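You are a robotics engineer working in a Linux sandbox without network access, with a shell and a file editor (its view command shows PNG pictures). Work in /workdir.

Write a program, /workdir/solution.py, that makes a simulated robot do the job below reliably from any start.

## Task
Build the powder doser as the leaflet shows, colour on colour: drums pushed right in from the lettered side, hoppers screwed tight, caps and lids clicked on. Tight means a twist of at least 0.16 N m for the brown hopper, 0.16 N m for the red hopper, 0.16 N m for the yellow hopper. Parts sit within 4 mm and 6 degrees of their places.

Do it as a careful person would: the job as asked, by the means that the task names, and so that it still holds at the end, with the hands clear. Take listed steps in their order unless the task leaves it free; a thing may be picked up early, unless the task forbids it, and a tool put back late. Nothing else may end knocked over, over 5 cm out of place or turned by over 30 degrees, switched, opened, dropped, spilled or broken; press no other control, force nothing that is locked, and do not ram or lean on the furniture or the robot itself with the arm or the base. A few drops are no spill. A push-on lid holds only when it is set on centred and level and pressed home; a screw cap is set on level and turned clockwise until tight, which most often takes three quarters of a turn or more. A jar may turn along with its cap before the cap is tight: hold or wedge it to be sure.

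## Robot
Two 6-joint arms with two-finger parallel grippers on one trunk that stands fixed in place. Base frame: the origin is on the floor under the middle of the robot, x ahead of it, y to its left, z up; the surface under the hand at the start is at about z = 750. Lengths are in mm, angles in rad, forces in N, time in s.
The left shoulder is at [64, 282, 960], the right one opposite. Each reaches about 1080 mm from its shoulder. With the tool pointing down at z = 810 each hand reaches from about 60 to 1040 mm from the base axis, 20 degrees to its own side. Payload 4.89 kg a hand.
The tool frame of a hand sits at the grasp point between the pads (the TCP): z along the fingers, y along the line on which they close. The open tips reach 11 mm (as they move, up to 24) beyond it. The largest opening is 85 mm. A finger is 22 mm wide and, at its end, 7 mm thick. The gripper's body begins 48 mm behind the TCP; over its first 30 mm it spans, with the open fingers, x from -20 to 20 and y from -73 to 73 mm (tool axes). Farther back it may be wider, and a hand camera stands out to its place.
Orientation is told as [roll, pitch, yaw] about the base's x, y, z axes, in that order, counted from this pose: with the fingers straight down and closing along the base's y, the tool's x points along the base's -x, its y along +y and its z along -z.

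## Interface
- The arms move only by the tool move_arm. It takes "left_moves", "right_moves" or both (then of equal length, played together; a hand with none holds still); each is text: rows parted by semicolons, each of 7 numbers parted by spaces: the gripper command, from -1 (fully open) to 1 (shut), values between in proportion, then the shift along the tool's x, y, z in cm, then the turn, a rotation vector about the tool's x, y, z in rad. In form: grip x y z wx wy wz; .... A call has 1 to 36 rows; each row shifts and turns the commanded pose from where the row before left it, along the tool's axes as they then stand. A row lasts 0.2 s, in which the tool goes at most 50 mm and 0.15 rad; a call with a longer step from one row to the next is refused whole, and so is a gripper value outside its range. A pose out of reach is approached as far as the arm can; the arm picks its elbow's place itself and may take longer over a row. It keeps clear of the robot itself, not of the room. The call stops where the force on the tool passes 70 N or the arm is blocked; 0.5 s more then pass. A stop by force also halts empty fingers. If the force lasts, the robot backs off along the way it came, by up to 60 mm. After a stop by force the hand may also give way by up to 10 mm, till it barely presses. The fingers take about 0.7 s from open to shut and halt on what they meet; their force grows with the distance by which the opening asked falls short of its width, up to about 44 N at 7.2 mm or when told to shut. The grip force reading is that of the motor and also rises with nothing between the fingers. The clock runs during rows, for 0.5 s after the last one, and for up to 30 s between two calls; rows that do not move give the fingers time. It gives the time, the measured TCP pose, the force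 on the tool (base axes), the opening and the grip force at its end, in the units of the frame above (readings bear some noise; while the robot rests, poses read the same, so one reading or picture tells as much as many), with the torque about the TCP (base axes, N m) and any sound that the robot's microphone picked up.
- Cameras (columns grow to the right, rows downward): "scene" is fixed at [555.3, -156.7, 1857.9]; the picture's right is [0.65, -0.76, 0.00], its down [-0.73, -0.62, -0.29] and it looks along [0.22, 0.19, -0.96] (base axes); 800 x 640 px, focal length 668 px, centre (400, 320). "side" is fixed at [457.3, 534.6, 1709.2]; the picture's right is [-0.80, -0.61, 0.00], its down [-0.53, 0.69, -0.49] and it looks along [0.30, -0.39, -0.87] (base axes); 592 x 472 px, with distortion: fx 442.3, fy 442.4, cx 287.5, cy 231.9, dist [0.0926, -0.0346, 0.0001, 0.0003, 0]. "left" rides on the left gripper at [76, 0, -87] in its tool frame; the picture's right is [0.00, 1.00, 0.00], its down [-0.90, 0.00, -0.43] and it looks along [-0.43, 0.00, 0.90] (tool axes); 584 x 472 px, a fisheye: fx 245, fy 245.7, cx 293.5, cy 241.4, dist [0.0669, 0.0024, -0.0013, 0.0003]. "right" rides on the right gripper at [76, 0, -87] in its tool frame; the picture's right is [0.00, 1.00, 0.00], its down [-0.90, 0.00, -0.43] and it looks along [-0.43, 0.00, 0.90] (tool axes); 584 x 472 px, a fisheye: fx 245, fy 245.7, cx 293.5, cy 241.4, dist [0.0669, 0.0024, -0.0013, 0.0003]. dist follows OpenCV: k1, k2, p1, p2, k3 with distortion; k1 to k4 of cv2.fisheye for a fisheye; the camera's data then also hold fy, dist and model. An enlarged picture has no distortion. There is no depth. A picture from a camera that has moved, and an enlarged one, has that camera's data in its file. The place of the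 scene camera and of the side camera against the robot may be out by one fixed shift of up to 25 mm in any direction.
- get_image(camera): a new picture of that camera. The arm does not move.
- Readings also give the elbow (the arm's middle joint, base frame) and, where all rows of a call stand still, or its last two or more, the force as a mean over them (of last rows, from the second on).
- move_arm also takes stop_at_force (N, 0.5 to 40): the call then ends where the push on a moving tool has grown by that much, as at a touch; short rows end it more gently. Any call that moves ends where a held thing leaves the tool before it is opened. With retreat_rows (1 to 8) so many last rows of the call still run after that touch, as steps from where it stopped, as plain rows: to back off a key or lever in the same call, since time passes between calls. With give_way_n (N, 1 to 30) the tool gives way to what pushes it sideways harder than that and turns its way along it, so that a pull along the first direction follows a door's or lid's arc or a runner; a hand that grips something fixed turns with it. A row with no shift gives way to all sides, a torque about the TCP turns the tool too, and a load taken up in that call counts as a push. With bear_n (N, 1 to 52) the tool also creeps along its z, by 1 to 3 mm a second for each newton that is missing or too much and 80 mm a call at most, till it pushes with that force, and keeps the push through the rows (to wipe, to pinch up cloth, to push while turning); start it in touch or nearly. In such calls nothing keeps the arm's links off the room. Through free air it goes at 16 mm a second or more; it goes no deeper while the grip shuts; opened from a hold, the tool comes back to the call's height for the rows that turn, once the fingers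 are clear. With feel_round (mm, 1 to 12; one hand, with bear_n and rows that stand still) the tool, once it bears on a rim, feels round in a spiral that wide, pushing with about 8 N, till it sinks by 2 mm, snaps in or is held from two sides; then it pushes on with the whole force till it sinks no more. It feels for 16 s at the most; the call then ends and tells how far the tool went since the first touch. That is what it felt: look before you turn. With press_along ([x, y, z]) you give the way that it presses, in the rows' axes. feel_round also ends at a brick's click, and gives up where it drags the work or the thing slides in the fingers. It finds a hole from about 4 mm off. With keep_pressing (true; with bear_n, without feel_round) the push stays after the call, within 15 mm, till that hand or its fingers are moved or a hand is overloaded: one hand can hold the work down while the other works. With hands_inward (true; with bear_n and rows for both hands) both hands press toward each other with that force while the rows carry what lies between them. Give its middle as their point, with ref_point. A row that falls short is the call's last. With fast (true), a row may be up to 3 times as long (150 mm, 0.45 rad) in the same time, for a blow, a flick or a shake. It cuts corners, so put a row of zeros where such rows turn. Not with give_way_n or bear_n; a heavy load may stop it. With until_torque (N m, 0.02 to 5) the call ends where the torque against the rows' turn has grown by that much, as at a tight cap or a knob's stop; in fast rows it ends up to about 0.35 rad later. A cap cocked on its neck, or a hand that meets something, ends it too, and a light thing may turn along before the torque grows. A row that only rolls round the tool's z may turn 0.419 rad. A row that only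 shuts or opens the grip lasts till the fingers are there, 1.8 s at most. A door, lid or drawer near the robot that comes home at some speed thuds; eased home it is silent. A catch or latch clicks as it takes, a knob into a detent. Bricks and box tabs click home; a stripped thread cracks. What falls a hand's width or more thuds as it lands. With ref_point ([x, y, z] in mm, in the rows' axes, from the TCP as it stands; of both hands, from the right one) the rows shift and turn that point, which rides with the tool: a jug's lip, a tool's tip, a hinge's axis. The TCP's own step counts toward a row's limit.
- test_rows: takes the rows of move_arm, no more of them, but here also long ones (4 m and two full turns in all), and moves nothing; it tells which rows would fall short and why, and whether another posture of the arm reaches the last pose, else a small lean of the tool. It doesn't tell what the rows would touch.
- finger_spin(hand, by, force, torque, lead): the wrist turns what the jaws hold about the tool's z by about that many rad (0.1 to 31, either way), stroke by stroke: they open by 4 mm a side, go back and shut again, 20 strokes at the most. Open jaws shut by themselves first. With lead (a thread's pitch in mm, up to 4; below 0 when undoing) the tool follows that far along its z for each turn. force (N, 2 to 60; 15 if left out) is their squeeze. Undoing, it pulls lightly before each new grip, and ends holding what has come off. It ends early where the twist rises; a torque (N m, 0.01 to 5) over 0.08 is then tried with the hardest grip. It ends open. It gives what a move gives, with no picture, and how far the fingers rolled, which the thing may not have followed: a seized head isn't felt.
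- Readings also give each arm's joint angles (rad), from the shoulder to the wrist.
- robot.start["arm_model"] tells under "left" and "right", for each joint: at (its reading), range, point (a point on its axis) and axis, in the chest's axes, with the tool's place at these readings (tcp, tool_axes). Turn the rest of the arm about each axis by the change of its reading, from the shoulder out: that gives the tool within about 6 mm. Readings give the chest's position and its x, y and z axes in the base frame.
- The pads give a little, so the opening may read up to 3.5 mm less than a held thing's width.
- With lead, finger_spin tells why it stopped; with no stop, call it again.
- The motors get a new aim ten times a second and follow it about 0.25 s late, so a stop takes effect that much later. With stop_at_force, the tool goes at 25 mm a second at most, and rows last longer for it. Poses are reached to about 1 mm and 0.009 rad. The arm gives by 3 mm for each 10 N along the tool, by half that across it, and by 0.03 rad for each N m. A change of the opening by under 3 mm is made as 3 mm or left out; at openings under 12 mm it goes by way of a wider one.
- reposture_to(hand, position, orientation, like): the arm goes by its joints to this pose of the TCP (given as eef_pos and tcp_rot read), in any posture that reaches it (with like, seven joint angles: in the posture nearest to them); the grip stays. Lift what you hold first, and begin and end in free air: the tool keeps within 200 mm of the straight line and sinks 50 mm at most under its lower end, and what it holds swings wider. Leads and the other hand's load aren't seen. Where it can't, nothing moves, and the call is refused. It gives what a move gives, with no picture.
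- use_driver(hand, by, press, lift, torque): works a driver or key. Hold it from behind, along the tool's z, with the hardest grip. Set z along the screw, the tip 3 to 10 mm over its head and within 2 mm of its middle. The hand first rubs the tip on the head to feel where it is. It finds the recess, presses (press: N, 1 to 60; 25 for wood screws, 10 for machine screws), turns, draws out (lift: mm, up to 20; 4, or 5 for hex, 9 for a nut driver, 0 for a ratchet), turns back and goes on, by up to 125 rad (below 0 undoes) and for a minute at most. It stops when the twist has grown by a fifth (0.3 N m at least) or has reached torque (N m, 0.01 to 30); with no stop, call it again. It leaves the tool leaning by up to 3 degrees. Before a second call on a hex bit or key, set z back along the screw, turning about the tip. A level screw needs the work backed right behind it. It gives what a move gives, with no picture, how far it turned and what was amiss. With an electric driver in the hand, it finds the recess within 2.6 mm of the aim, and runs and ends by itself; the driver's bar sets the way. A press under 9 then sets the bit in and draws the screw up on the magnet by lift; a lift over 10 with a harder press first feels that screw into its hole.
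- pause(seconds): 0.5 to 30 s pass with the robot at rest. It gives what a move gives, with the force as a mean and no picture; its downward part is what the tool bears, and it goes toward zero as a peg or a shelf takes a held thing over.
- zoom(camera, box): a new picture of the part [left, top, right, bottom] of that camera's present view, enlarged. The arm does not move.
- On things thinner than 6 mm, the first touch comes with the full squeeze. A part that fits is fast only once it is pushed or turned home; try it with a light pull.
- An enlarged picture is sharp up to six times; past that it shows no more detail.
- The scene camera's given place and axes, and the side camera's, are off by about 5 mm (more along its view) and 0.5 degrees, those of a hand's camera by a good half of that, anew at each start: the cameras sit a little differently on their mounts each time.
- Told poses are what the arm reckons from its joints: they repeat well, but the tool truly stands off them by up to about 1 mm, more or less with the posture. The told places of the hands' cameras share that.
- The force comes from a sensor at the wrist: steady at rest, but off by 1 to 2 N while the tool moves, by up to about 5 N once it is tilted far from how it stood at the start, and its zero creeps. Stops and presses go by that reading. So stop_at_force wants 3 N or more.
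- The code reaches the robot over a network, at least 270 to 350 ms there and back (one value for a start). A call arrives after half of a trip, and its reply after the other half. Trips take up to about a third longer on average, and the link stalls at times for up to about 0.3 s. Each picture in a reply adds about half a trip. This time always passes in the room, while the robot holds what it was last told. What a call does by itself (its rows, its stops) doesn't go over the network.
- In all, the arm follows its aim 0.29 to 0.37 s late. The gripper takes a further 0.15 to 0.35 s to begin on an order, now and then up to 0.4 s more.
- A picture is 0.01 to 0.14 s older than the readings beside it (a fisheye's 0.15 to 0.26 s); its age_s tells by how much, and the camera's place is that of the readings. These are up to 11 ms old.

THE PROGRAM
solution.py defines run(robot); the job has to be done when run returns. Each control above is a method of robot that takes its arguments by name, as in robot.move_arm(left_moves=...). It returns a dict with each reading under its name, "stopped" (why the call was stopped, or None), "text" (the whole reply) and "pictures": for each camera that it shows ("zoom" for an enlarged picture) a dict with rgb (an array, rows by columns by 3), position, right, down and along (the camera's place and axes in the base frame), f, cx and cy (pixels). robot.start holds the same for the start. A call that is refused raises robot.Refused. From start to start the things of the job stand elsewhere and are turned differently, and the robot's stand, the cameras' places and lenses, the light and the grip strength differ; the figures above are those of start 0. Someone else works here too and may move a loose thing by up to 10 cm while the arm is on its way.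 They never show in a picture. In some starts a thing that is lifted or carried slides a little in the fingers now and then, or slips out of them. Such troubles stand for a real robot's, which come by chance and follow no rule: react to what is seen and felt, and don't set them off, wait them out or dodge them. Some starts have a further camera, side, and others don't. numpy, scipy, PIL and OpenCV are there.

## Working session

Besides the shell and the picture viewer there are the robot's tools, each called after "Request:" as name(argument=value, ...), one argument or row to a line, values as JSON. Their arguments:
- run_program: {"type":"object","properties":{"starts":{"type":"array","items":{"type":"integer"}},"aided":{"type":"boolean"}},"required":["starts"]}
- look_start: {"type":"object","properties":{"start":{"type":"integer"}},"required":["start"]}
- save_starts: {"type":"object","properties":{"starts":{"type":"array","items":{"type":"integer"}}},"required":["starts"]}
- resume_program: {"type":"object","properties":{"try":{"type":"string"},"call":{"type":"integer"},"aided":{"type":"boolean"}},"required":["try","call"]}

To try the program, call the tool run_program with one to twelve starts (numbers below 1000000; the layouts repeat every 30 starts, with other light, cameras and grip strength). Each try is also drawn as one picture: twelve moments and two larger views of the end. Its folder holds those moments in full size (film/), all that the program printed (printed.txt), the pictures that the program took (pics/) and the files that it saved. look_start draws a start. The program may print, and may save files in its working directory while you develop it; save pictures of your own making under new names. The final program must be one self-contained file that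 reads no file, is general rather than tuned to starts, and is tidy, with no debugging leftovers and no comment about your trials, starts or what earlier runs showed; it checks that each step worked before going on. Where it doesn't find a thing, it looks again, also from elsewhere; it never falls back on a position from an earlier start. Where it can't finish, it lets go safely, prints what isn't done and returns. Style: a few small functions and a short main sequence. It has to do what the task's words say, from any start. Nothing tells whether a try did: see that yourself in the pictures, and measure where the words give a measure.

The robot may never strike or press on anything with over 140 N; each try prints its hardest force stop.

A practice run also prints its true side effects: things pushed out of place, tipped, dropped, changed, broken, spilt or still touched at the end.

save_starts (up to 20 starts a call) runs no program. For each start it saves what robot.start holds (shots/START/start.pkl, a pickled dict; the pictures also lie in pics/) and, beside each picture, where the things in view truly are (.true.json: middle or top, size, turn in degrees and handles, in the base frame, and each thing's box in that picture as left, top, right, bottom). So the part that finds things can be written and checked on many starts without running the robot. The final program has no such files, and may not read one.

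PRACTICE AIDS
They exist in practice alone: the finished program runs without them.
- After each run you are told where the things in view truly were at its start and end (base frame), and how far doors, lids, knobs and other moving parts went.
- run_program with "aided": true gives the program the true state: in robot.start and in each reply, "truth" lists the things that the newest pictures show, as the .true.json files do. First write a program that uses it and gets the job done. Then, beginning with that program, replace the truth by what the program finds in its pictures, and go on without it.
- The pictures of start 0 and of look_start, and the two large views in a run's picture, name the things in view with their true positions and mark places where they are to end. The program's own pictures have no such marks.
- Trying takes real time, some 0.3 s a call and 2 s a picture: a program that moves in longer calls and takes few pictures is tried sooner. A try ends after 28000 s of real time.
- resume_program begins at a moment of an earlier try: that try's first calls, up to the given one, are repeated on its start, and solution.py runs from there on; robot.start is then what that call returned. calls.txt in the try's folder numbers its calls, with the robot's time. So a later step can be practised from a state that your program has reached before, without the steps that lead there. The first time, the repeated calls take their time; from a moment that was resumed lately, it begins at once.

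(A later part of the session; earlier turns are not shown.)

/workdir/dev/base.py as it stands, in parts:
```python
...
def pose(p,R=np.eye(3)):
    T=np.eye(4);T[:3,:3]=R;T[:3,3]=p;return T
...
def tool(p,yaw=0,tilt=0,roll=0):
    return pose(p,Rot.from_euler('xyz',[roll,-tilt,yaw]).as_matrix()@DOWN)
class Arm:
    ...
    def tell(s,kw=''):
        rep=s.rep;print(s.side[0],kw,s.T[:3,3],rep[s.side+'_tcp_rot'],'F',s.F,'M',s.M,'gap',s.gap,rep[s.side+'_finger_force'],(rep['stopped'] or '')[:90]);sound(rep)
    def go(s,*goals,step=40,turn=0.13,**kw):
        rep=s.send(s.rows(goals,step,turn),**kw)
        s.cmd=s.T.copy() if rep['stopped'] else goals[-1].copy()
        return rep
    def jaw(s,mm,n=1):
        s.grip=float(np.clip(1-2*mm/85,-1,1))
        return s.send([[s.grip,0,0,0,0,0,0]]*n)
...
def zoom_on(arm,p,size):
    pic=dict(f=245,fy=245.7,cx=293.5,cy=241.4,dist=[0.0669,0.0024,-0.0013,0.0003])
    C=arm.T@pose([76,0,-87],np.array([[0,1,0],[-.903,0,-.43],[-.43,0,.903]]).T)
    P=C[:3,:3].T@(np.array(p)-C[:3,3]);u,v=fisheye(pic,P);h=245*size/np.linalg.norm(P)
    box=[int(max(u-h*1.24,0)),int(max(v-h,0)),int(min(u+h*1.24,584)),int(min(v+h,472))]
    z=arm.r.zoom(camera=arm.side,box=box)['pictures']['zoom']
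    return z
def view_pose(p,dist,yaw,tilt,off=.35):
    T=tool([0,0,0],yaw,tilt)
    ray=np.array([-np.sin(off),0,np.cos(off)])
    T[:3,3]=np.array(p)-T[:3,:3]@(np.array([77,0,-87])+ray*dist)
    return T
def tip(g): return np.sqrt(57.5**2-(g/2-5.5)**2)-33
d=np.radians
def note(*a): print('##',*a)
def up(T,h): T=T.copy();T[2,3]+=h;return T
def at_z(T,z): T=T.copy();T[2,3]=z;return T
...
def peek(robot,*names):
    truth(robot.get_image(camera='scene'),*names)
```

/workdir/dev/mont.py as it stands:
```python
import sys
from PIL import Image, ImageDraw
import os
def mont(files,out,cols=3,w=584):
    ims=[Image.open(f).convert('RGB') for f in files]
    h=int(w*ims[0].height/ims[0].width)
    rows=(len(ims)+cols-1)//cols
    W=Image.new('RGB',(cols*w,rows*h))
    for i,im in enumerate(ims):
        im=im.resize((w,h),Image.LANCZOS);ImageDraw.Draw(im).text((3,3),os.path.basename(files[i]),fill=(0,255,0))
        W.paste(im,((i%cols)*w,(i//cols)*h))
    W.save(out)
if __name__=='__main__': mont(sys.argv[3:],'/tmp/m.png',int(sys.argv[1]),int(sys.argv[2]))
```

Request:
resume_program(
  try="runs/006_start14",
  call=51,
  aided=true,
)

```text
start 14: the program ran to its end; ended at 123 s after 6 calls; force stops 1, the hardest at 70 N; side effects: none; picture: runs/008_start14/film.png
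truly, at the start (base frame, mm): doser plinth middle [695.0, 50.0, 758.0], turned -90.0 degrees; doser bridge middle [819.0, 44.0, 758.0], turned -87.0 degrees; beech upright middle [818.0, 268.0, 813.0], turned -88.0 degrees; beech upright middle [805.0, -165.0, 813.0], turned -90.0 degrees; portion cup middle [618.0, 272.0, 778.0], turned -88.0 degrees; brown valve housing middle [557.0, 160.0, 779.0], turned 74.0 degrees; dosing drum middle [616.0, 357.0, 776.0], turned -88.0 degrees; portion cup middle [525.0, 267.0, 768.0], turned -13.0 degrees; red valve housing middle [587.0, -52.0, 779.0], turned 40.0 degrees; dosing drum middle [574.0, -186.0, 771.0], turned 61.0 degrees; portion cup middle [869.0, -239.0, 768.0], turned -56.0 degrees; yellow valve housing middle [879.0, -320.0, 779.0], turned 29.0 degrees; dosing drum middle [605.0, -295.0, 776.0], turned -90.0 degrees; black locking cap middle [833.0, 360.0, 768.0], turned 143.0 degrees; black locking cap middle [782.0, -263.0, 768.0], turned -58.0 degrees; brown hopper middle [871.0, 460.0, 782.0], turned -20.0 degrees
truly, at the end (base frame, mm): doser plinth middle [695.0, 50.0, 758.0], turned -90.0 degrees; doser bridge middle [805.0, 63.0, 758.0], turned -92.0 degrees; beech upright middle [695.0, 195.0, 809.0], turned -90.0 degrees; beech upright middle [695.0, -95.0, 809.0], turned -90.0 degrees; portion cup middle [696.0, 49.0, 774.0], turned -89.0 degrees; brown valve housing middle [557.0, 160.0, 779.0], turned 74.0 degrees; dosing drum middle [616.0, 357.0, 776.0], turned -88.0 degrees; portion cup middle [694.0, 134.0, 774.0], turned -13.0 degrees; red valve housing middle [587.0, -52.0, 779.0], turned 40.0 degrees; dosing drum middle [574.0, -186.0, 771.0], turned 61.0 degrees; portion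 cup middle [695.0, -35.0, 774.0], turned -56.0 degrees; yellow valve housing middle [879.0, -320.0, 779.0], turned 29.0 degrees; dosing drum middle [605.0, -295.0, 776.0], turned -90.0 degrees; black locking cap middle [833.0, 360.0, 768.0], turned 143.0 degrees; black locking cap middle [782.0, -263.0, 768.0], turned -58.0 degrees; brown hopper middle [871.0, 460.0, 782.0], turned -20.0 degrees
l {} [819.1  43.9 788.1] [0.002, -0.001, 1.618] F [ 0.  -0.4  0.2] M [ 0.01 -0.01  0.01] gap 72.3 0.1 
l {} [818.8  44.  779.4] [0.014, -0.002, 1.618] F [-2.8  1.4 14.1] M [0.01 0.64 0.04] gap 74.2 5.9 
l {} [822.   43.7 789.8] [0.012, 0.0, 1.618] F [0.  0.7 5.7] M [ 0.07 -0.11  0.05] gap 12.8 0.6 stopped in row 2 (left hand): the force on the tool passed its limit at 70 N (the readings
   TEXT ['stops so far: 1, the hardest at 70 N']
   TRUE doser bridge [805.0, 63.0, 758.0] -92.0 0
l {} [822.4  43.6 792.6] [0.012, 0.0, 1.618] F [ 0.2 -0.6  0.4] M [0.08 0.01 0.01] gap 0.0 28.1 
   TEXT ['stops so far: 1, the hardest at 70 N']
   TRUE doser bridge [805.0, 63.0, 758.0] -92.0 0
```

```bash
cd /workdir
cat >> dev/base.py <<'EOF'
def where(A,name,near):
    t=[t for t in A.r.get_image(camera=A.side)['truth'] if name in t['name']]
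    return min(t,key=lambda t:np.linalg.norm(np.array(t['centre'][:2])-near[:2]))
def take2(A,name,p,yaw,g0,w,high=1000,follow=True):
    G=tool([p[0],p[1],p[2]+tip(w)],yaw);A.grip=1-2*g0/85
    A.go(at_z(A.cmd,max(high,A.cmd[2,3])),at_z(G,high),up(G,50))
    t=where(A,name,np.array(p));print('   found',t['centre'],t['yaw'])
    if follow: yaw+=(d(t['yaw'])-yaw+np.pi/4)%(np.pi/2)-np.pi/4
    G=tool([*t['centre'][:2],p[2]+tip(w)],yaw);A.go(up(G,45))
    A.go(G,step=5,stop_at_force=6);A.jaw(0,2);A.go(at_z(G,high),step=30);A.tell('lifted');return G
EOF
cat > /tmp/e2.py <<'EOF'
def run(robot):
    L=Arm(robot,'left');R=Arm(robot,'right')
    note('bridge');take2(L,'bridge',[819,44,753],d(93),72,56)
    G=tool([695,50,834+3+tip(56)],d(90))
    L.go(up(G,60));L.go(up(G,34),step=8);L.tell();peek(robot,'bridge')
    for h in (26,22,10,-3):
        if L.go(up(G,h),step=2,stop_at_force=10)['stopped']: break
    L.jaw(70);L.go(at_z(L.cmd,1000));peek(robot,'plinth','bridge','upright')
    def cap(A,p,y,f):
        note('cap');take2(A,'cap',p,0,45,22,follow=False)
        G=tool([695,y,850+6+tip(22)],0)
        A.go(at_z(G,1000),up(G,25));A.go(up(G,16),step=4)
        A.go(up(G,-12),step=2,stop_at_force=f)
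        A.jaw(40);A.go(at_z(A.cmd,1000));peek(robot,'cap')
    cap(L,[833,360.5,766],195,30);L.go(tool([520,330,1050]))
    cap(R,[782,-263,766],-95,30)
EOF
cat dev/base.py /tmp/e2.py > solution.py
```

```text
(no output)
```

Request:
resume_program(
  try="runs/006_start14",
  call=51,
  aided=true,
)

```text
start 14: the program ran to its end; ended at 196 s after 41 calls; force stops 0; side effects: none; picture: runs/009_start14/film.png
truly, at the start (base frame, mm): doser plinth middle [695.0, 50.0, 758.0], turned -90.0 degrees; doser bridge middle [819.0, 44.0, 758.0], turned -87.0 degrees; beech upright middle [818.0, 268.0, 813.0], turned -88.0 degrees; beech upright middle [805.0, -165.0, 813.0], turned -90.0 degrees; portion cup middle [618.0, 272.0, 778.0], turned -88.0 degrees; brown valve housing middle [557.0, 160.0, 779.0], turned 74.0 degrees; dosing drum middle [616.0, 357.0, 776.0], turned -88.0 degrees; portion cup middle [525.0, 267.0, 768.0], turned -13.0 degrees; red valve housing middle [587.0, -52.0, 779.0], turned 40.0 degrees; dosing drum middle [574.0, -186.0, 771.0], turned 61.0 degrees; portion cup middle [869.0, -239.0, 768.0], turned -56.0 degrees; yellow valve housing middle [879.0, -320.0, 779.0], turned 29.0 degrees; dosing drum middle [605.0, -295.0, 776.0], turned -90.0 degrees; black locking cap middle [833.0, 360.0, 768.0], turned 143.0 degrees; black locking cap middle [782.0, -263.0, 768.0], turned -58.0 degrees; brown hopper middle [871.0, 460.0, 782.0], turned -20.0 degrees
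truly, at the end (base frame, mm): doser plinth middle [695.0, 50.0, 758.0], turned -90.0 degrees; doser bridge middle [696.0, 50.0, 844.0], turned -90.0 degrees; beech upright middle [695.0, 195.0, 809.0], turned -90.0 degrees; beech upright middle [695.0, -95.0, 809.0], turned -90.0 degrees; portion cup middle [696.0, 49.0, 774.0], turned -89.0 degrees; brown valve housing middle [557.0, 160.0, 779.0], turned 74.0 degrees; dosing drum middle [616.0, 357.0, 776.0], turned -88.0 degrees; portion cup middle [694.0, 134.0, 774.0], turned -13.0 degrees; red valve housing middle [587.0, -52.0, 779.0], turned 40.0 degrees; dosing drum middle [574.0, -186.0, 771.0], turned 61.0 degrees; portion cup middle [695.0, -35.0, 774.0], turned -56.0 degrees; yellow valve housing middle [879.0, -320.0, 779.0], turned 29.0 degrees; dosing drum middle [605.0, -295.0, 776.0], turned -90.0 degrees; black locking cap middle [695.0, 195.0, 861.0], turned 148.0 degrees; black locking cap middle [695.0, -95.0, 861.0], turned -59.0 degrees; brown hopper middle [871.0, 460.0, 782.0], turned -20.0 degrees
## bridge
   found [796.0, 63.0, 758.0] -87.0
l {'stop_at_force': 6} [796.4  62.9 774.8] [0.003, 0.0, 1.623] F [0.2 0.2 5.2] M [ 0.02  0.21 -0.01] gap 73.0 1.2 
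l lifted [796.6  62.9 999.6] [0.005, 0.002, 1.621] F [ 0.3  0.1 -2. ] M [-0.04  0.03  0.01] gap 56.0 34.7 
l  [695.3  50.3 890.7] [0.002, 0.002, 1.568] F [ 0.2 -0.4 -1.2] M [0.08 0.02 0.06] gap 56.0 34.2 
   TRUE doser bridge [695.0, 51.0, 870.0] -90.0 0
l {'stop_at_force': 10} [695.6  50.3 882.5] [0.002, 0.003, 1.568] F [-0.1 -0.3 -1.3] M [-0.02 -0.02  0.03] gap 56.0 35.1 
l {'stop_at_force': 10} [695.7  50.3 879.1] [0.002, 0.003, 1.568] F [ 0.5 -0.1 -1. ] M [-0.02  0.04  0.03] gap 56.0 34.1 
l {'stop_at_force': 10} [695.5  50.3 866.8] [0.002, 0.003, 1.568] F [ 0.5  0.  -1.2] M [-0.03  0.08  0.04] gap 56.0 34.5 
l {'stop_at_force': 10} [695.7  49.3 865.3] [0.002, 0.002, 1.568] F [ 0.2 -0.6  0.7] M [0.08 0.   0.03] gap 56.0 34.7 stopped in row 5 (left hand): the force on the tool changed by as much as was asked; the c
   TRUE doser plinth [695.0, 50.0, 758.0] -90.0 0
   TRUE doser bridge [695.0, 50.0, 844.0] -90.0 0
   TRUE beech upright [695.0, 195.0, 809.0] -90.0 0
   TRUE beech upright [695.0, -95.0, 809.0] -90.0 0
## cap
   found [833.0, 360.0, 768.0] 143.0
l {'stop_at_force': 6} [832.2 360.6 790.6] [0.005, 0.0, 0.003] F [0.  0.1 0.1] M [-0.03 -0.01  0.04] gap 44.8 0.0 
l lifted [ 832.2  360.4 1000.4] [0.005, 0.0, 0.003] F [ 0.5 -0.3 -0.2] M [0.03 0.04 0.  ] gap 22.7 34.7 
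l {'stop_at_force': 30} [695.1 194.9 880.3] [0.003, -0.009, 0.003] F [-2.3  0.5 23.6] M [ 0.03  0.06 -0.02] gap 22.4 34.9 
   TEXT ['heard: snap']
   TRUE black locking cap [695.0, 195.0, 861.0] 148.0 0
   TRUE black locking cap [782.0, -263.0, 768.0] -58.0 0
## cap
   found [782.0, -263.0, 768.0] -58.0
r {'stop_at_force': 6} [ 782.3 -263.   790.4] [0.0, 0.0, 0.002] F [0.1 0.3 0.2] M [-0.04  0.03  0.  ] gap 44.8 0.2 
r lifted [ 781.7 -263.2 1000. ] [0.0, 0.0, 0.002] F [ 0.  -0.2 -0.6] M [ 0.03  0.   -0.01] gap 22.4 34.5 
r {'stop_at_force': 30} [696.2 -94.5 880.4] [0.004, -0.009, 0.004] F [-4.1  0.1 23.8] M [-0.04  0.08  0.05] gap 22.4 34.5 
   TEXT ['heard: snap']
   TRUE black locking cap [695.0, 195.0, 861.0] 148.0 0
   TRUE black locking cap [695.0, -95.0, 861.0] -59.0 0
```

```bash
cd /workdir && cat $(ls -d runs/* | tail -1)/printed.txt | head -14| cut -c1-200; tail -1 $(ls -d runs/* | tail -1)/calls.txt
```

```text
## bridge
   found [796.0, 63.0, 758.0] -87.0
l {'stop_at_force': 6} [796.4  62.9 774.8] [0.003, 0.0, 1.623] F [0.2 0.2 5.2] M [ 0.02  0.21 -0.01] gap 73.0 1.2 
l lifted [796.6  62.9 999.6] [0.005, 0.002, 1.621] F [ 0.3  0.1 -2. ] M [-0.04  0.03  0.01] gap 56.0 34.7 
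l  [695.3  50.3 890.7] [0.002, 0.002, 1.568] F [ 0.2 -0.4 -1.2] M [0.08 0.02 0.06] gap 56.0 34.2 
   TRUE doser bridge [695.0, 51.0, 870.0] -90.0 0
l {'stop_at_force': 10} [695.6  50.3 882.5] [0.002, 0.003, 1.568] F [-0.1 -0.3 -1.3] M [-0.02 -0.02  0.03] gap 56.0 35.1 
l {'stop_at_force': 10} [695.7  50.3 879.1] [0.002, 0.003, 1.568] F [ 0.5 -0.1 -1. ] M [-0.02  0.04  0.03] gap 56.0 34.1 
l {'stop_at_force': 10} [695.5  50.3 866.8] [0.002, 0.003, 1.568] F [ 0.5  0.  -1.2] M [-0.03  0.08  0.04] gap 56.0 34.5 
l {'stop_at_force': 10} [695.7  49.3 865.3] [0.002, 0.002, 1.568] F [ 0.2 -0.6  0.7] M [0.08 0.   0.03] gap 56.0 34.7 stopped in row 5 (left hand): the force on the tool changed by as much as was aske
   TRUE doser plinth [695.0, 50.0, 758.0] -90.0 0
   TRUE doser bridge [695.0, 50.0, 844.0] -90.0 0
   TRUE beech upright [695.0, 195.0, 809.0] -90.0 0
   TRUE beech upright [695.0, -95.0, 809.0] -90.0 0
92 196.1 s get_image
```

```bash
cd /workdir
cat > /tmp/e3.py <<'EOF'
def run(robot):
    L=Arm(robot,'left');R=Arm(robot,'right')
    def housing(A,name,p,yaw,y):
        note(name);take2(A,name,p,d(yaw),60,44)
        G=tool([695.5,y,852+12+tip(44)],d(-90))
        A.go(at_z(G,1000),up(G,30));A.go(up(G,18),step=4)
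        A.go(up(G,-3),step=2,stop_at_force=10);print(G[:3,3])
        A.jaw(56);A.go(at_z(A.cmd,1000));peek(robot,name,'plinth')
    housing(R,'yellow valve',[879,-320,776],29,-35)
    housing(R,'red valve',[587,-52,776],40,50)
    R.go(tool([480,-330,1050]))
    housing(L,'brown valve',[557,160,776],74,135)
    L.go(tool([600,300,1000]));zoom_on(L,[616,357,776],50)
    note('drum')
    # drum centre (616,357,776), axis yaw 2; knob towards -x?
    L.go(view_pose([673,135,869],170,0,1.0));L.go(L.cmd);zoom_on(L,[673,135,869],60)
    L.go(tool([560,200,1000]))
EOF
cat dev/base.py /tmp/e3.py > solution.py
```

```text
(no output)
```

Request:
resume_program(
  try="runs/009_start14",
  call=91,
  aided=true,
)

```text
start 14: the program ran to its end; ended at 293 s after 43 calls; force stops 0; side effects: none; picture: runs/010_start14/film.png
truly, at the start (base frame, mm): doser plinth middle [695.0, 50.0, 758.0], turned -90.0 degrees; doser bridge middle [819.0, 44.0, 758.0], turned -87.0 degrees; beech upright middle [818.0, 268.0, 813.0], turned -88.0 degrees; beech upright middle [805.0, -165.0, 813.0], turned -90.0 degrees; portion cup middle [618.0, 272.0, 778.0], turned -88.0 degrees; brown valve housing middle [557.0, 160.0, 779.0], turned 74.0 degrees; dosing drum middle [616.0, 357.0, 776.0], turned -88.0 degrees; portion cup middle [525.0, 267.0, 768.0], turned -13.0 degrees; red valve housing middle [587.0, -52.0, 779.0], turned 40.0 degrees; dosing drum middle [574.0, -186.0, 771.0], turned 61.0 degrees; portion cup middle [869.0, -239.0, 768.0], turned -56.0 degrees; yellow valve housing middle [879.0, -320.0, 779.0], turned 29.0 degrees; dosing drum middle [605.0, -295.0, 776.0], turned -90.0 degrees; black locking cap middle [833.0, 360.0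, 768.0], turned 143.0 degrees; black locking cap middle [782.0, -263.0, 768.0], turned -58.0 degrees; brown hopper middle [871.0, 460.0, 782.0], turned -20.0 degrees
truly, at the end (base frame, mm): doser plinth middle [695.0, 50.0, 758.0], turned -90.0 degrees; doser bridge middle [695.0, 50.0, 844.0], turned -90.0 degrees; beech upright middle [695.0, 195.0, 809.0], turned -90.0 degrees; beech upright middle [695.0, -95.0, 809.0], turned -90.0 degrees; portion cup middle [696.0, 49.0, 774.0], turned -89.0 degrees; brown valve housing middle [696.0, 135.0, 866.0], turned -90.0 degrees; dosing drum middle [616.0, 357.0, 776.0], turned -88.0 degrees; portion cup middle [694.0, 134.0, 774.0], turned -13.0 degrees; red valve housing middle [696.0, 50.0, 866.0], turned -90.0 degrees; dosing drum middle [574.0, -186.0, 771.0], turned 61.0 degrees; portion cup middle [695.0, -35.0, 774.0], turned -56.0 degrees; yellow valve housing middle [967.0, -327.0, 772.0], turned 54.0 degrees; dosing drum middle [605.0, -295.0, 776.0], turned -90.0 degrees; black locking cap middle [695.0, 195.0, 861.0], turned 149.0 degrees; black locking cap middle [695.0, -95.0, 861.0], turned -59.0 degrees; brown hopper middle [871.0, 460.0, 782.0], turned -20.0 degrees
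## yellow valve
   found [879.0, -320.0, 779.0] 29.0
r {'stop_at_force': 6} [ 878.9 -320.3  798.3] [0.0, 0.0, 0.505] F [-0.5  0.1  0.2] M [-0.02 -0.06  0.01] gap 60.5 0.1 
r {} [ 878.8 -320.   914.9] [-0.003, -0.005, 0.504] F [-0.1  0.  -0.2] M [ 0.01 -0.01 -0.01] gap 10.9 2.2 stopped in row 5 (right hand): the held thing left the tool; the commanded pose is now the
r lifted [ 878.8 -320.   914.9] [-0.003, -0.005, 0.504] F [-0.1  0.  -0.2] M [ 0.01 -0.01 -0.01] gap 10.9 2.2 stopped in row 5 (right hand): the held thing left the tool; the commanded pose is now the
r {'stop_at_force': 10} [695.8 -35.1 882.7] [-0.002, -0.003, -1.573] F [0.  0.4 0.1] M [-0.06  0.    0.02] gap 0.0 28.1 
[695.5        -35.         886.08175742]
   TRUE doser plinth [695.0, 50.0, 758.0] -90.0 0
   TRUE yellow valve housing [967.0, -327.0, 772.0] 54.0 90
## red valve
   found [587.0, -52.0, 779.0] 40.0
r {'stop_at_force': 6} [587.2 -52.5 797.9] [0.0, -0.003, 0.698] F [-0.2 -0.2  0.3] M [ 0.03 -0.03  0.  ] gap 60.5 0.0 
r lifted [586.6 -52.  999.2] [0.0, -0.003, 0.698] F [ 0.1  0.1 -0.8] M [-0.01  0.   -0.01] gap 44.2 34.7 
r {'stop_at_force': 10} [695.4  50.4 885.3] [0.002, -0.003, -1.567] F [-0.7 -0.1  4.3] M [-0.04  0.11  0.01] gap 44.2 34.9 
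[695.5         50.         886.08175742]
   TRUE doser plinth [695.0, 50.0, 758.0] -90.0 0
   TRUE red valve housing [696.0, 50.0, 866.0] -90.0 0
## brown valve
   found [557.0, 160.0, 779.0] 74.0
l {'stop_at_force': 6} [556.9 160.2 797.9] [0.003, 0.0, 1.295] F [ 0.5 -0.4  0.2] M [ 0.06  0.08 -0.01] gap 60.5 0.0 
l lifted [556.8 160.1 999.2] [0.0, 0.0, 1.295] F [ 0.1  0.  -0.8] M [-0.01  0.   -0.01] gap 43.5 34.6 
l {'stop_at_force': 10} [695.7 135.9 885.1] [0.003, 0.002, -1.569] F [-0.8  0.4  4.4] M [ 0.05 -0.11  0.02] gap 43.5 34.2 
[695.5        135.         886.08175742]
   TRUE doser plinth [695.0, 50.0, 758.0] -90.0 0
   TRUE brown valve housing [696.0, 135.0, 866.0] -90.0 0
## drum
```

```bash
cd /workdir && R=$(ls -d runs/* | tail -1); tail -1 $R/calls.txt; python3 dev/mont.py 2 450 $R/pics/*zoom.png
```

```text
134 292.9 s move_arm
```

View /tmp/m.png

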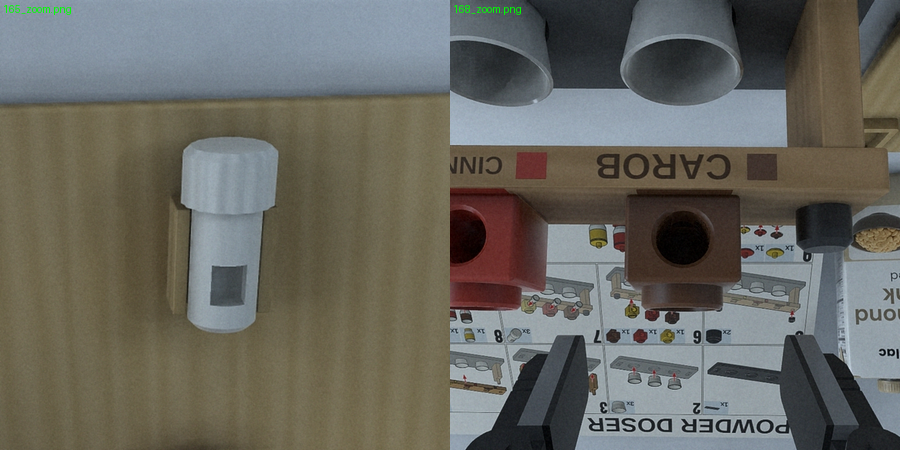

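```bash
cd /workdir
cat > /tmp/e4.py <<'EOF'
def run(robot):
    L=Arm(robot,'left');R=Arm(robot,'right')
    G=tool([593.2,356.3,769+tip(26)],d(2));L.grip=1-2*45/85
    L.go(at_z(G,1000),up(G,40));t=where(L,'drum',G[:3,3]);print(t)
    L.go(G,step=5,stop_at_force=6);L.jaw(0,2);L.go(at_z(G,950));L.tell();zoom_on(L,L.T[:3,3]+[10,0,-20],45)
    def P(depth): return tool([674-36.7-12.5+depth,135,868.5-7+tip(26)],0)
    L.go(at_z(P(-25),950),P(-25));L.go(P(-6),step=5);zoom_on(L,L.T[:3,3]+[30,0,-20],55)
    for x in (0,4,10,16,22,26,30,32,34,36,38,40,42):
        L.go(P(x),step=2);L.tell(x)
        if abs(L.F[0])>8: break
    peek(robot,'plinth','brown valve','drum','bridge')
EOF
cat dev/base.py /tmp/e4.py > solution.py
```

```text
(no output)
```

Request:
resume_program(
  try="runs/010_start14",
  call=134,
  aided=true,
)

```text
start 14: the program ran to its end; ended at 325 s after 23 calls; force stops 0; side effects: doser drum brown is still touched; picture: runs/011_start14/film.png
truly, at the start (base frame, mm): doser plinth middle [695.0, 50.0, 758.0], turned -90.0 degrees; doser bridge middle [819.0, 44.0, 758.0], turned -87.0 degrees; beech upright middle [818.0, 268.0, 813.0], turned -88.0 degrees; beech upright middle [805.0, -165.0, 813.0], turned -90.0 degrees; portion cup middle [618.0, 272.0, 778.0], turned -88.0 degrees; brown valve housing middle [557.0, 160.0, 779.0], turned 74.0 degrees; dosing drum middle [616.0, 357.0, 776.0], turned -88.0 degrees; portion cup middle [525.0, 267.0, 768.0], turned -13.0 degrees; red valve housing middle [587.0, -52.0, 779.0], turned 40.0 degrees; dosing drum middle [574.0, -186.0, 771.0], turned 61.0 degrees; portion cup middle [869.0, -239.0, 768.0], turned -56.0 degrees; yellow valve housing middle [879.0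, -320.0, 779.0], turned 29.0 degrees; dosing drum middle [605.0, -295.0, 776.0], turned -90.0 degrees; black locking cap middle [833.0, 360.0, 768.0], turned 143.0 degrees; black locking cap middle [782.0, -263.0, 768.0], turned -58.0 degrees; brown hopper middle [871.0, 460.0, 782.0], turned -20.0 degrees
truly, at the end (base frame, mm): doser plinth middle [695.0, 50.0, 758.0], turned -90.0 degrees; doser bridge middle [808.0, 51.0, 779.0], turned -89.0 degrees; beech upright middle [773.0, 195.0, 788.0], turned -89.0 degrees; beech upright middle [776.0, -94.0, 787.0], turned -90.0 degrees; portion cup middle [696.0, 49.0, 774.0], turned -89.0 degrees; brown valve housing middle [855.0, 224.0, 778.0], turned 92.0 degrees; dosing drum middle [689.0, 134.0, 862.0], turned -90.0 degrees; portion cup middle [694.0, 134.0, 774.0], turned -13.0 degrees; red valve housing middle [587.0, -52.0, 779.0], turned 40.0 degrees; dosing drum middle [574.0, -186.0, 771.0], turned 61.0 degrees; portion cup middle [695.0, -35.0, 774.0], turned -56.0 degrees; yellow valve housing middle [840.0, -34.0, 774.0], turned -89.0 degrees; dosing drum middle [605.0, -295.0, 776.0], turned -90.0 degrees; black locking cap middle [822.0, 196.0, 774.0], turned 67.0 degrees; black locking cap middle [826.0, -94.0, 774.0], turned -98.0 degrees; brown hopper middle [871.0, 460.0, 782.0], turned -20.0 degrees
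{'name': 'dosing drum', 'centre': [616.0, 357.0, 776.0], 'size': [26.0, 53.0, 26.0], 'yaw': -88.0, 'tilt': 0, 'foot_top_z': [763.0, 789.0]}
l {'stop_at_force': 6} [594.1 357.  793.2] [0.005, 0.002, 0.028] F [0.2 0.3 0. ] M [-0.06  0.01  0.01] gap 45.1 0.1 
l  [594.5 356.4 950.2] [0.005, 0.003, 0.03] F [ 0.1  0.3 -0.5] M [-0.06  0.01  0.  ] gap 25.6 35.2 
l 0 [625.4 135.4 885.6] [0.006, 0.002, 0.002] F [-1.7  0.2  0.6] M [-0.07 -0.06 -0.01] gap 25.6 34.4 
l 4 [629.  134.8 884.3] [0.006, 0.004, 0.002] F [-1.5  0.5  0.1] M [-0.06 -0.09 -0.02] gap 25.6 35.3 
l 10 [635.8 134.9 884.8] [0.006, 0.002, 0.002] F [-0.9  0.4  0.1] M [-0.09 -0.04  0.01] gap 25.6 34.3 
l 16 [641.2 134.7 884.9] [0.007, 0.002, 0.002] F [-0.7  0.5  0.2] M [-0.11 -0.05  0.  ] gap 25.6 35.2 
l 22 [647.2 135.4 884.6] [0.005, 0.002, 0.002] F [-0.3  0.5  0.1] M [-0.1  -0.07  0.01] gap 25.6 34.8 
l 26 [651.8 135.2 884.8] [0.005, 0.002, 0.002] F [-0.5  0.2 -0.1] M [-0.05 -0.09 -0.01] gap 25.6 34.4 
l 30 [655.1 135.  884.7] [0.005, 0.002, 0.002] F [-0.5  0.1 -0.2] M [-0.06 -0.08 -0.01] gap 25.6 35.3 
l 32 [657.6 135.  884.6] [0.005, 0.002, 0.002] F [-0.3  0.5 -0.3] M [-0.1  -0.05  0.  ] gap 25.6 34.8 
l 34 [659.6 134.8 884.7] [0.005, 0.002, 0.002] F [-0.4  0.2  0. ] M [-0.04 -0.06 -0.01] gap 25.6 34.9 
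l 36 [661.9 135.  884.3] [0.005, 0.002, 0.002] F [-0.3  0.2 -0.1] M [-0.06 -0.06 -0.02] gap 25.6 34.4 
l 38 [663.7 135.4 884.6] [0.005, 0.002, 0.002] F [-0.2  0.2 -0.5] M [-0.07 -0.04  0.  ] gap 25.6 34.6 
l 40 [665.3 134.7 884.5] [0.005, 0.002, 0.002] F [-0.2  0.2  0. ] M [-0.05 -0.05  0.01] gap 25.6 35.0 
l 42 [667.5 134.7 884.5] [0.005, 0.002, 0.002] F [-0.1  0.2 -0.3] M [-0.06 -0.02 -0.02] gap 25.6 34.9 
   TRUE doser plinth [695.0, 50.0, 758.0] -90.0 0
   TRUE doser bridge [808.0, 51.0, 779.0] -89.0 105
   TRUE brown valve housing [855.0, 224.0, 778.0] 92.0 85
   TRUE dosing drum [689.0, 134.0, 862.0] -90.0 7
   TRUE dosing drum [574.0, -186.0, 771.0] 61.0 12
   TRUE dosing drum [605.0, -295.0, 776.0] -90.0 0
```

```bash
cd /workdir && R=$(ls -d runs/* | tail -1); tail -1 $R/calls.txt; head -9 $R/printed.txt | cut -c1-200; python3 dev/mont.py 2 450 $R/pics/*zoom.png
```

```text
157 324.5 s get_image
{'name': 'dosing drum', 'centre': [616.0, 357.0, 776.0], 'size': [26.0, 53.0, 26.0], 'yaw': -88.0, 'tilt': 0, 'foot_top_z': [763.0, 789.0]}
l {'stop_at_force': 6} [594.1 357.  793.2] [0.005, 0.002, 0.028] F [0.2 0.3 0. ] M [-0.06  0.01  0.01] gap 45.1 0.1 
l  [594.5 356.4 950.2] [0.005, 0.003, 0.03] F [ 0.1  0.3 -0.5] M [-0.06  0.01  0.  ] gap 25.6 35.2 
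l 0 [625.4 135.4 885.6] [0.006, 0.002, 0.002] F [-1.7  0.2  0.6] M [-0.07 -0.06 -0.01] gap 25.6 34.4 
l 4 [629.  134.8 884.3] [0.006, 0.004, 0.002] F [-1.5  0.5  0.1] M [-0.06 -0.09 -0.02] gap 25.6 35.3 
l 10 [635.8 134.9 884.8] [0.006, 0.002, 0.002] F [-0.9  0.4  0.1] M [-0.09 -0.04  0.01] gap 25.6 34.3 
l 16 [641.2 134.7 884.9] [0.007, 0.002, 0.002] F [-0.7  0.5  0.2] M [-0.11 -0.05  0.  ] gap 25.6 35.2 
l 22 [647.2 135.4 884.6] [0.005, 0.002, 0.002] F [-0.3  0.5  0.1] M [-0.1  -0.07  0.01] gap 25.6 34.8 
l 26 [651.8 135.2 884.8] [0.005, 0.002, 0.002] F [-0.5  0.2 -0.1] M [-0.05 -0.09 -0.01] gap 25.6 34.4 
```

```bash
cd /workdir && R=runs/011_start14; ls $R/film; python3 dev/mont.py 4 300 $R/film/* | tail -1
```

```text
00_194s.png
01_207s.png
02_219s.png
03_233s.png
04_247s.png
05_260s.png
06_274s.png
07_289s.png
08_305s.png
09_322s.png
10_324s.png
11_325s.png
```

View /workdir/runs/011_start14/film.png

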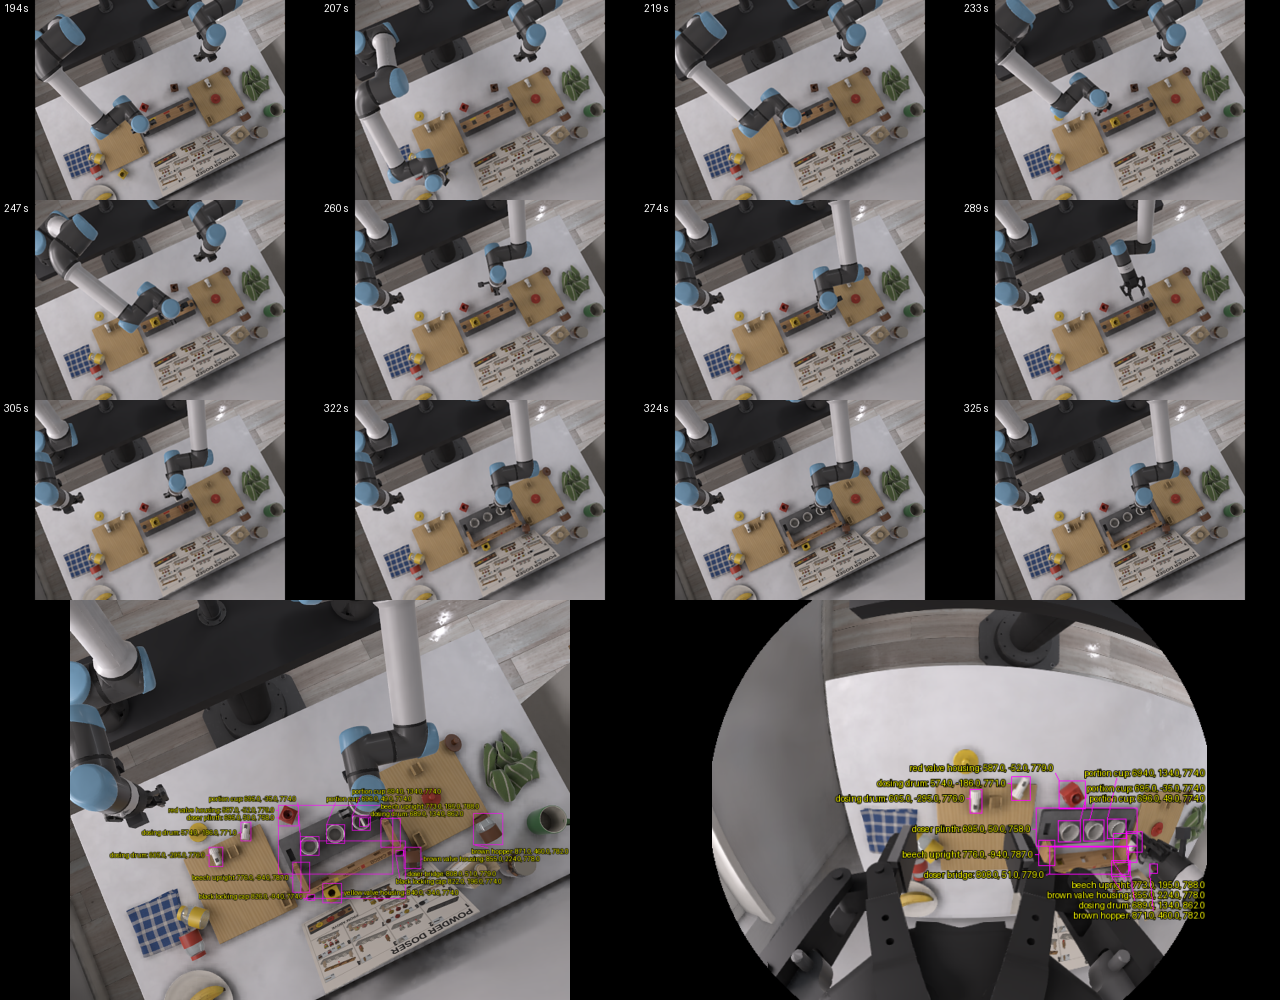

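```bash
cd /workdir && R=runs/011_start14; ls $R/pics | grep png; python3 dev/mont.py 2 500 $(ls $R/pics/*zoom.png | tail -2)
```

```text
174_left.png
178_zoom.png
182_zoom.png
197_scene.png
```

View /tmp/m.png

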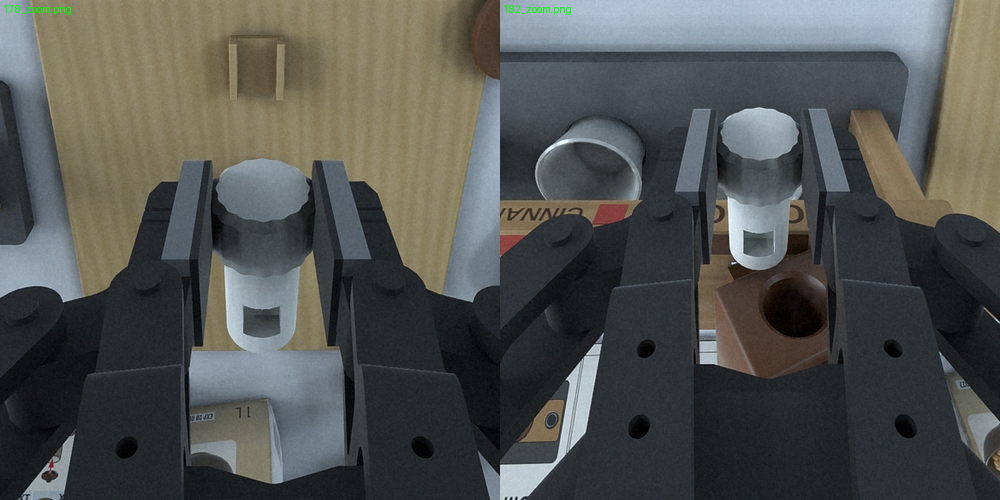

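```bash
cd /workdir
cat > /tmp/e4.py <<'EOF'
def run(robot):
    L=Arm(robot,'left');R=Arm(robot,'right')
    def housing(A,name,p,yaw,y):
        note(name);take2(A,name,p,d(yaw),60,44)
        G=tool([695.5,y,852+12+tip(44)],d(-90))
        A.go(at_z(G,1000),up(G,30));A.go(up(G,18),step=4)
        A.go(up(G,-3),step=2,stop_at_force=10)
        A.jaw(56);A.go(at_z(A.cmd,1000));peek(robot,name,'plinth')
    R.go(tool([560,-300,1050]))
    housing(L,'brown valve',[557,160,776],74,135)
    G=tool([593.2,356.3,769+tip(26)],d(2));L.grip=1-2*45/85
    L.go(at_z(G,1000),up(G,40));t=where(L,'drum',G[:3,3])
    L.go(G,step=5,stop_at_force=6);L.jaw(0,2);L.go(at_z(G,950));L.tell()
    H=tool([695.5,-45,838+tip(56)],d(-90));R.grip=1-2*72/85
    R.go(at_z(H,1000),up(H,30));R.go(H,step=5,stop_at_force=6);R.jaw(0,2);R.tell('hold')
    def P(depth): return tool([674-36.7-12.5+depth,135,868.7-7+tip(26)+.8],0)
    L.go(at_z(P(-25),950),P(-25));L.go(P(-6),step=5);zoom_on(L,L.T[:3,3]+[30,0,-20],55)
    t=where(L,'drum',np.array([650,135]));print(t,L.T[:3,3]);print(where(L,'brown valve',np.array([650,135])))
    for x in (0,4,10,16,22,26,30,32,34,36,38,40):
        L.go(P(x),step=2);L.tell(x)
        if abs(L.F[0])>6: break
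    zoom_on(L,L.T[:3,3]+[30,0,-20],55)
    peek(robot,'plinth','brown valve','drum','bridge')
EOF
cat dev/base.py /tmp/e4.py > solution.py
```

```text
(no output)
```

Request:
resume_program(
  try="runs/009_start14",
  call=91,
  aided=true,
)

```text
start 14: the program ran to its end; ended at 268 s after 40 calls; force stops 0; side effects: doser bridge is still touched; doser housing brown is still touched; picture: runs/012_start14/film.png
truly, at the start (base frame, mm): doser plinth middle [695.0, 50.0, 758.0], turned -90.0 degrees; doser bridge middle [819.0, 44.0, 758.0], turned -87.0 degrees; beech upright middle [818.0, 268.0, 813.0], turned -88.0 degrees; beech upright middle [805.0, -165.0, 813.0], turned -90.0 degrees; portion cup middle [618.0, 272.0, 778.0], turned -88.0 degrees; brown valve housing middle [557.0, 160.0, 779.0], turned 74.0 degrees; dosing drum middle [616.0, 357.0, 776.0], turned -88.0 degrees; portion cup middle [525.0, 267.0, 768.0], turned -13.0 degrees; red valve housing middle [587.0, -52.0, 779.0], turned 40.0 degrees; dosing drum middle [574.0, -186.0, 771.0], turned 61.0 degrees; portion cup middle [869.0, -239.0, 768.0], turned -56.0 degrees; yellow valve housing middle [879.0, -320.0, 779.0], turned 29.0 degrees; dosing drum middle [605.0, -295.0, 776.0], turned -90.0 degrees; black locking cap middle [833.0, 360.0, 768.0], turned 143.0 degrees; black locking cap middle [782.0, -263.0, 768.0], turned -58.0 degrees; brown hopper middle [871.0, 460.0, 782.0], turned -20.0 degrees
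truly, at the end (base frame, mm): doser plinth middle [695.0, 50.0, 758.0], turned -90.0 degrees; doser bridge middle [696.0, 50.0, 844.0], turned -90.0 degrees; beech upright middle [695.0, 195.0, 809.0], turned -90.0 degrees; beech upright middle [695.0, -95.0, 809.0], turned -90.0 degrees; portion cup middle [696.0, 49.0, 774.0], turned -89.0 degrees; brown valve housing middle [697.0, 135.0, 866.0], turned -90.0 degrees; dosing drum middle [600.0, 357.0, 775.0], turned -93.0 degrees; portion cup middle [694.0, 134.0, 774.0], turned -13.0 degrees; red valve housing middle [587.0, -52.0, 779.0], turned 40.0 degrees; dosing drum middle [574.0, -186.0, 771.0], turned 61.0 degrees; portion cup middle [695.0, -35.0, 774.0], turned -56.0 degrees; yellow valve housing middle [879.0, -320.0, 779.0], turned 29.0 degrees; dosing drum middle [605.0, -295.0, 776.0], turned -90.0 degrees; black locking cap middle [696.0, 195.0, 861.0], turned 148.0 degrees; black locking cap middle [695.0, -95.0, 861.0], turned -59.0 degrees; brown hopper middle [871.0, 460.0, 782.0], turned -20.0 degrees
.006, 0.031] F [0.2 0.1 0.5] M [-0.05  0.04  0.  ] gap 45.1 0.1 
l {} [592.5 355.1 932.3] [-0.002, -0.011, 0.032] F [ 0.4 -0.1  0.2] M [-0.02  0.03  0.  ] gap 0.0 28.2 stopped in row 4 (left hand): the held thing left the tool; the commanded pose is now the 
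l  [592.5 355.1 932.3] [-0.002, -0.011, 0.032] F [ 0.4 -0.1  0.2] M [-0.02  0.03  0.  ] gap 0.0 28.2 stopped in row 4 (left hand): the held thing left the tool; the commanded pose is now the 
r {'stop_at_force': 6} [695.7 -45.  858.3] [0.0, 0.005, -1.572] F [-0.3  0.4  0.4] M [-0.05 -0.04  0.  ] gap 72.3 0.0 
r hold [695.7 -45.  858.5] [0.002, 0.005, -1.572] F [0.5 0.7 0.1] M [-0.08  0.04  0.01] gap 56.0 34.9 
{'name': 'dosing drum', 'centre': [600.0, 357.0, 775.0], 'size': [26.0, 53.0, 26.0], 'yaw': -93.0, 'tilt': 23, 'foot_top_z': [756.0, 795.0]} [618.2 135.4 886.4]
{'name': 'brown valve housing', 'centre': [696.0, 135.0, 866.0], 'size': [44.0, 44.0, 58.0], 'yaw': -90.0, 'tilt': 0, 'foot_top_z': [837.0, 895.0]}
l 0 [625.  134.8 886.4] [-0.004, 0.004, 0.002] F [0.1 0.  0.2] M [-0.03  0.01 -0.01] gap 0.0 28.1 
l 4 [628.6 135.4 886.5] [-0.004, 0.004, 0.002] F [0.1 0.1 0.5] M [-0.04  0.03  0.01] gap 0.0 27.7 
l 10 [634.4 134.8 886.2] [-0.004, 0.004, 0.002] F [-0.1 -0.1  0.7] M [ 0.   -0.02  0.  ] gap 0.0 28.2 
l 16 [640.9 135.3 887.1] [-0.004, 0.004, 0.002] F [ 0.1 -0.2  0.2] M [-0.02  0.    0.01] gap 0.0 27.9 
l 22 [646.4 134.9 886.6] [-0.004, 0.004, 0.002] F [0.  0.1 0.3] M [-0.05 -0.02  0.  ] gap 0.0 27.7 
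l 26 [650.2 135.5 886.8] [-0.004, 0.004, 0.002] F [ 0.1 -0.4  0. ] M [0.02 0.02 0.01] gap 0.0 28.4 
l 30 [654.3 134.6 886.7] [-0.004, 0.004, 0.002] F [ 0.2 -0.3  0.5] M [0.02 0.02 0.  ] gap 0.0 28.6 
l 32 [656.1 135.  886.8] [-0.004, 0.004, 0.002] F [0.1 0.1 0.4] M [-0.06  0.    0.  ] gap 0.0 27.8 
l 34 [658.3 135.4 886.8] [-0.004, 0.004, 0.002] F [0.3 0.  0.4] M [-0.02  0.03  0.  ] gap 0.0 28.6 
l 36 [660.6 135.4 886.8] [-0.004, 0.004, 0.002] F [0.1 0.  0.2] M [-0.03  0.   -0.01] gap 0.0 28.1 
l 38 [663.  135.2 886.6] [-0.004, 0.004, 0.002] F [0.3 0.  0.5] M [-0.04  0.01  0.01] gap 0.0 27.9 
l 40 [664.3 135.4 887.1] [-0.004, 0.004, 0.002] F [-1.4  0.3  1.2] M [-0.03  0.01  0.01] gap 0.0 28.4 
   TRUE doser plinth [695.0, 50.0, 758.0] -90.0 0
   TRUE doser bridge [696.0, 50.0, 844.0] -90.0 0
   TRUE brown valve housing [697.0, 135.0, 866.0] -90.0 1
   TRUE dosing drum [600.0, 357.0, 775.0] -93.0 23
   TRUE dosing drum [574.0, -186.0, 771.0] 61.0 12
   TRUE dosing drum [605.0, -295.0, 776.0] -90.0 0
```

```bash
cd /workdir && R=$(ls -d runs/* | tail -1); tail -1 $R/calls.txt; head -14 $R/printed.txt | cut -c1-200; python3 dev/mont.py 2 450 $R/pics/*zoom.png
```

```text
131 267.4 s get_image
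## brown valve
   found [557.0, 160.0, 779.0] 74.0
l {'stop_at_force': 6} [557.6 159.7 798.1] [0.002, 0.0, 1.293] F [ 0.3 -0.2  0.5] M [0.   0.05 0.02] gap 60.5 0.0 
l lifted [ 557.   160.6 1000.2] [0.002, 0.0, 1.293] F [ 0.4  0.2 -0.5] M [-0.04  0.04 -0.02] gap 44.2 34.4 
l {'stop_at_force': 10} [696.6 135.5 900. ] [-0.004, -0.005, -1.567] F [0.  0.5 0.9] M [0.03 0.03 0.01] gap 44.2 34.9 stopped in row 7 (left hand): the force on the tool changed by as much as was aske
   TRUE doser plinth [695.0, 50.0, 758.0] -90.0 0
   TRUE brown valve housing [695.0, 135.0, 866.0] -90.0 0
l {'stop_at_force': 6} [593.  356.  793.3] [-0.002, -0.006, 0.031] F [0.2 0.1 0.5] M [-0.05  0.04  0.  ] gap 45.1 0.1 
l {} [592.5 355.1 932.3] [-0.002, -0.011, 0.032] F [ 0.4 -0.1  0.2] M [-0.02  0.03  0.  ] gap 0.0 28.2 stopped in row 4 (left hand): the held thing left the tool; the commanded pose is now the 
l  [592.5 355.1 932.3] [-0.002, -0.011, 0.032] F [ 0.4 -0.1  0.2] M [-0.02  0.03  0.  ] gap 0.0 28.2 stopped in row 4 (left hand): the held thing left the tool; the commanded pose is now the 
r {'stop_at_force': 6} [695.7 -45.  858.3] [0.0, 0.005, -1.572] F [-0.3  0.4  0.4] M [-0.05 -0.04  0.  ] gap 72.3 0.0 
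r hold [695.7 -45.  858.5] [0.002, 0.005, -1.572] F [0.5 0.7 0.1] M [-0.08  0.04  0.01] gap 56.0 34.9 
{'name': 'dosing drum', 'centre': [600.0, 357.0, 775.0], 'size': [26.0, 53.0, 26.0], 'yaw': -93.0, 'tilt': 23, 'foot_top_z': [756.0, 795.0]} [618.2 135.4 886.4]
{'name': 'brown valve housing', 'centre': [696.0, 135.0, 866.0], 'size': [44.0, 44.0, 58.0], 'yaw': -90.0, 'tilt': 0, 'foot_top_z': [837.0, 895.0]}
```

```bash
cd /workdir && sed -i 's/L.go(at_z(G,950));L.tell()/L.go(at_z(G,950),step=20);L.tell()\n    if L.gap<10: return/' /tmp/e4.py && cat dev/base.py /tmp/e4.py > solution.py
```

```text
(no output)
```

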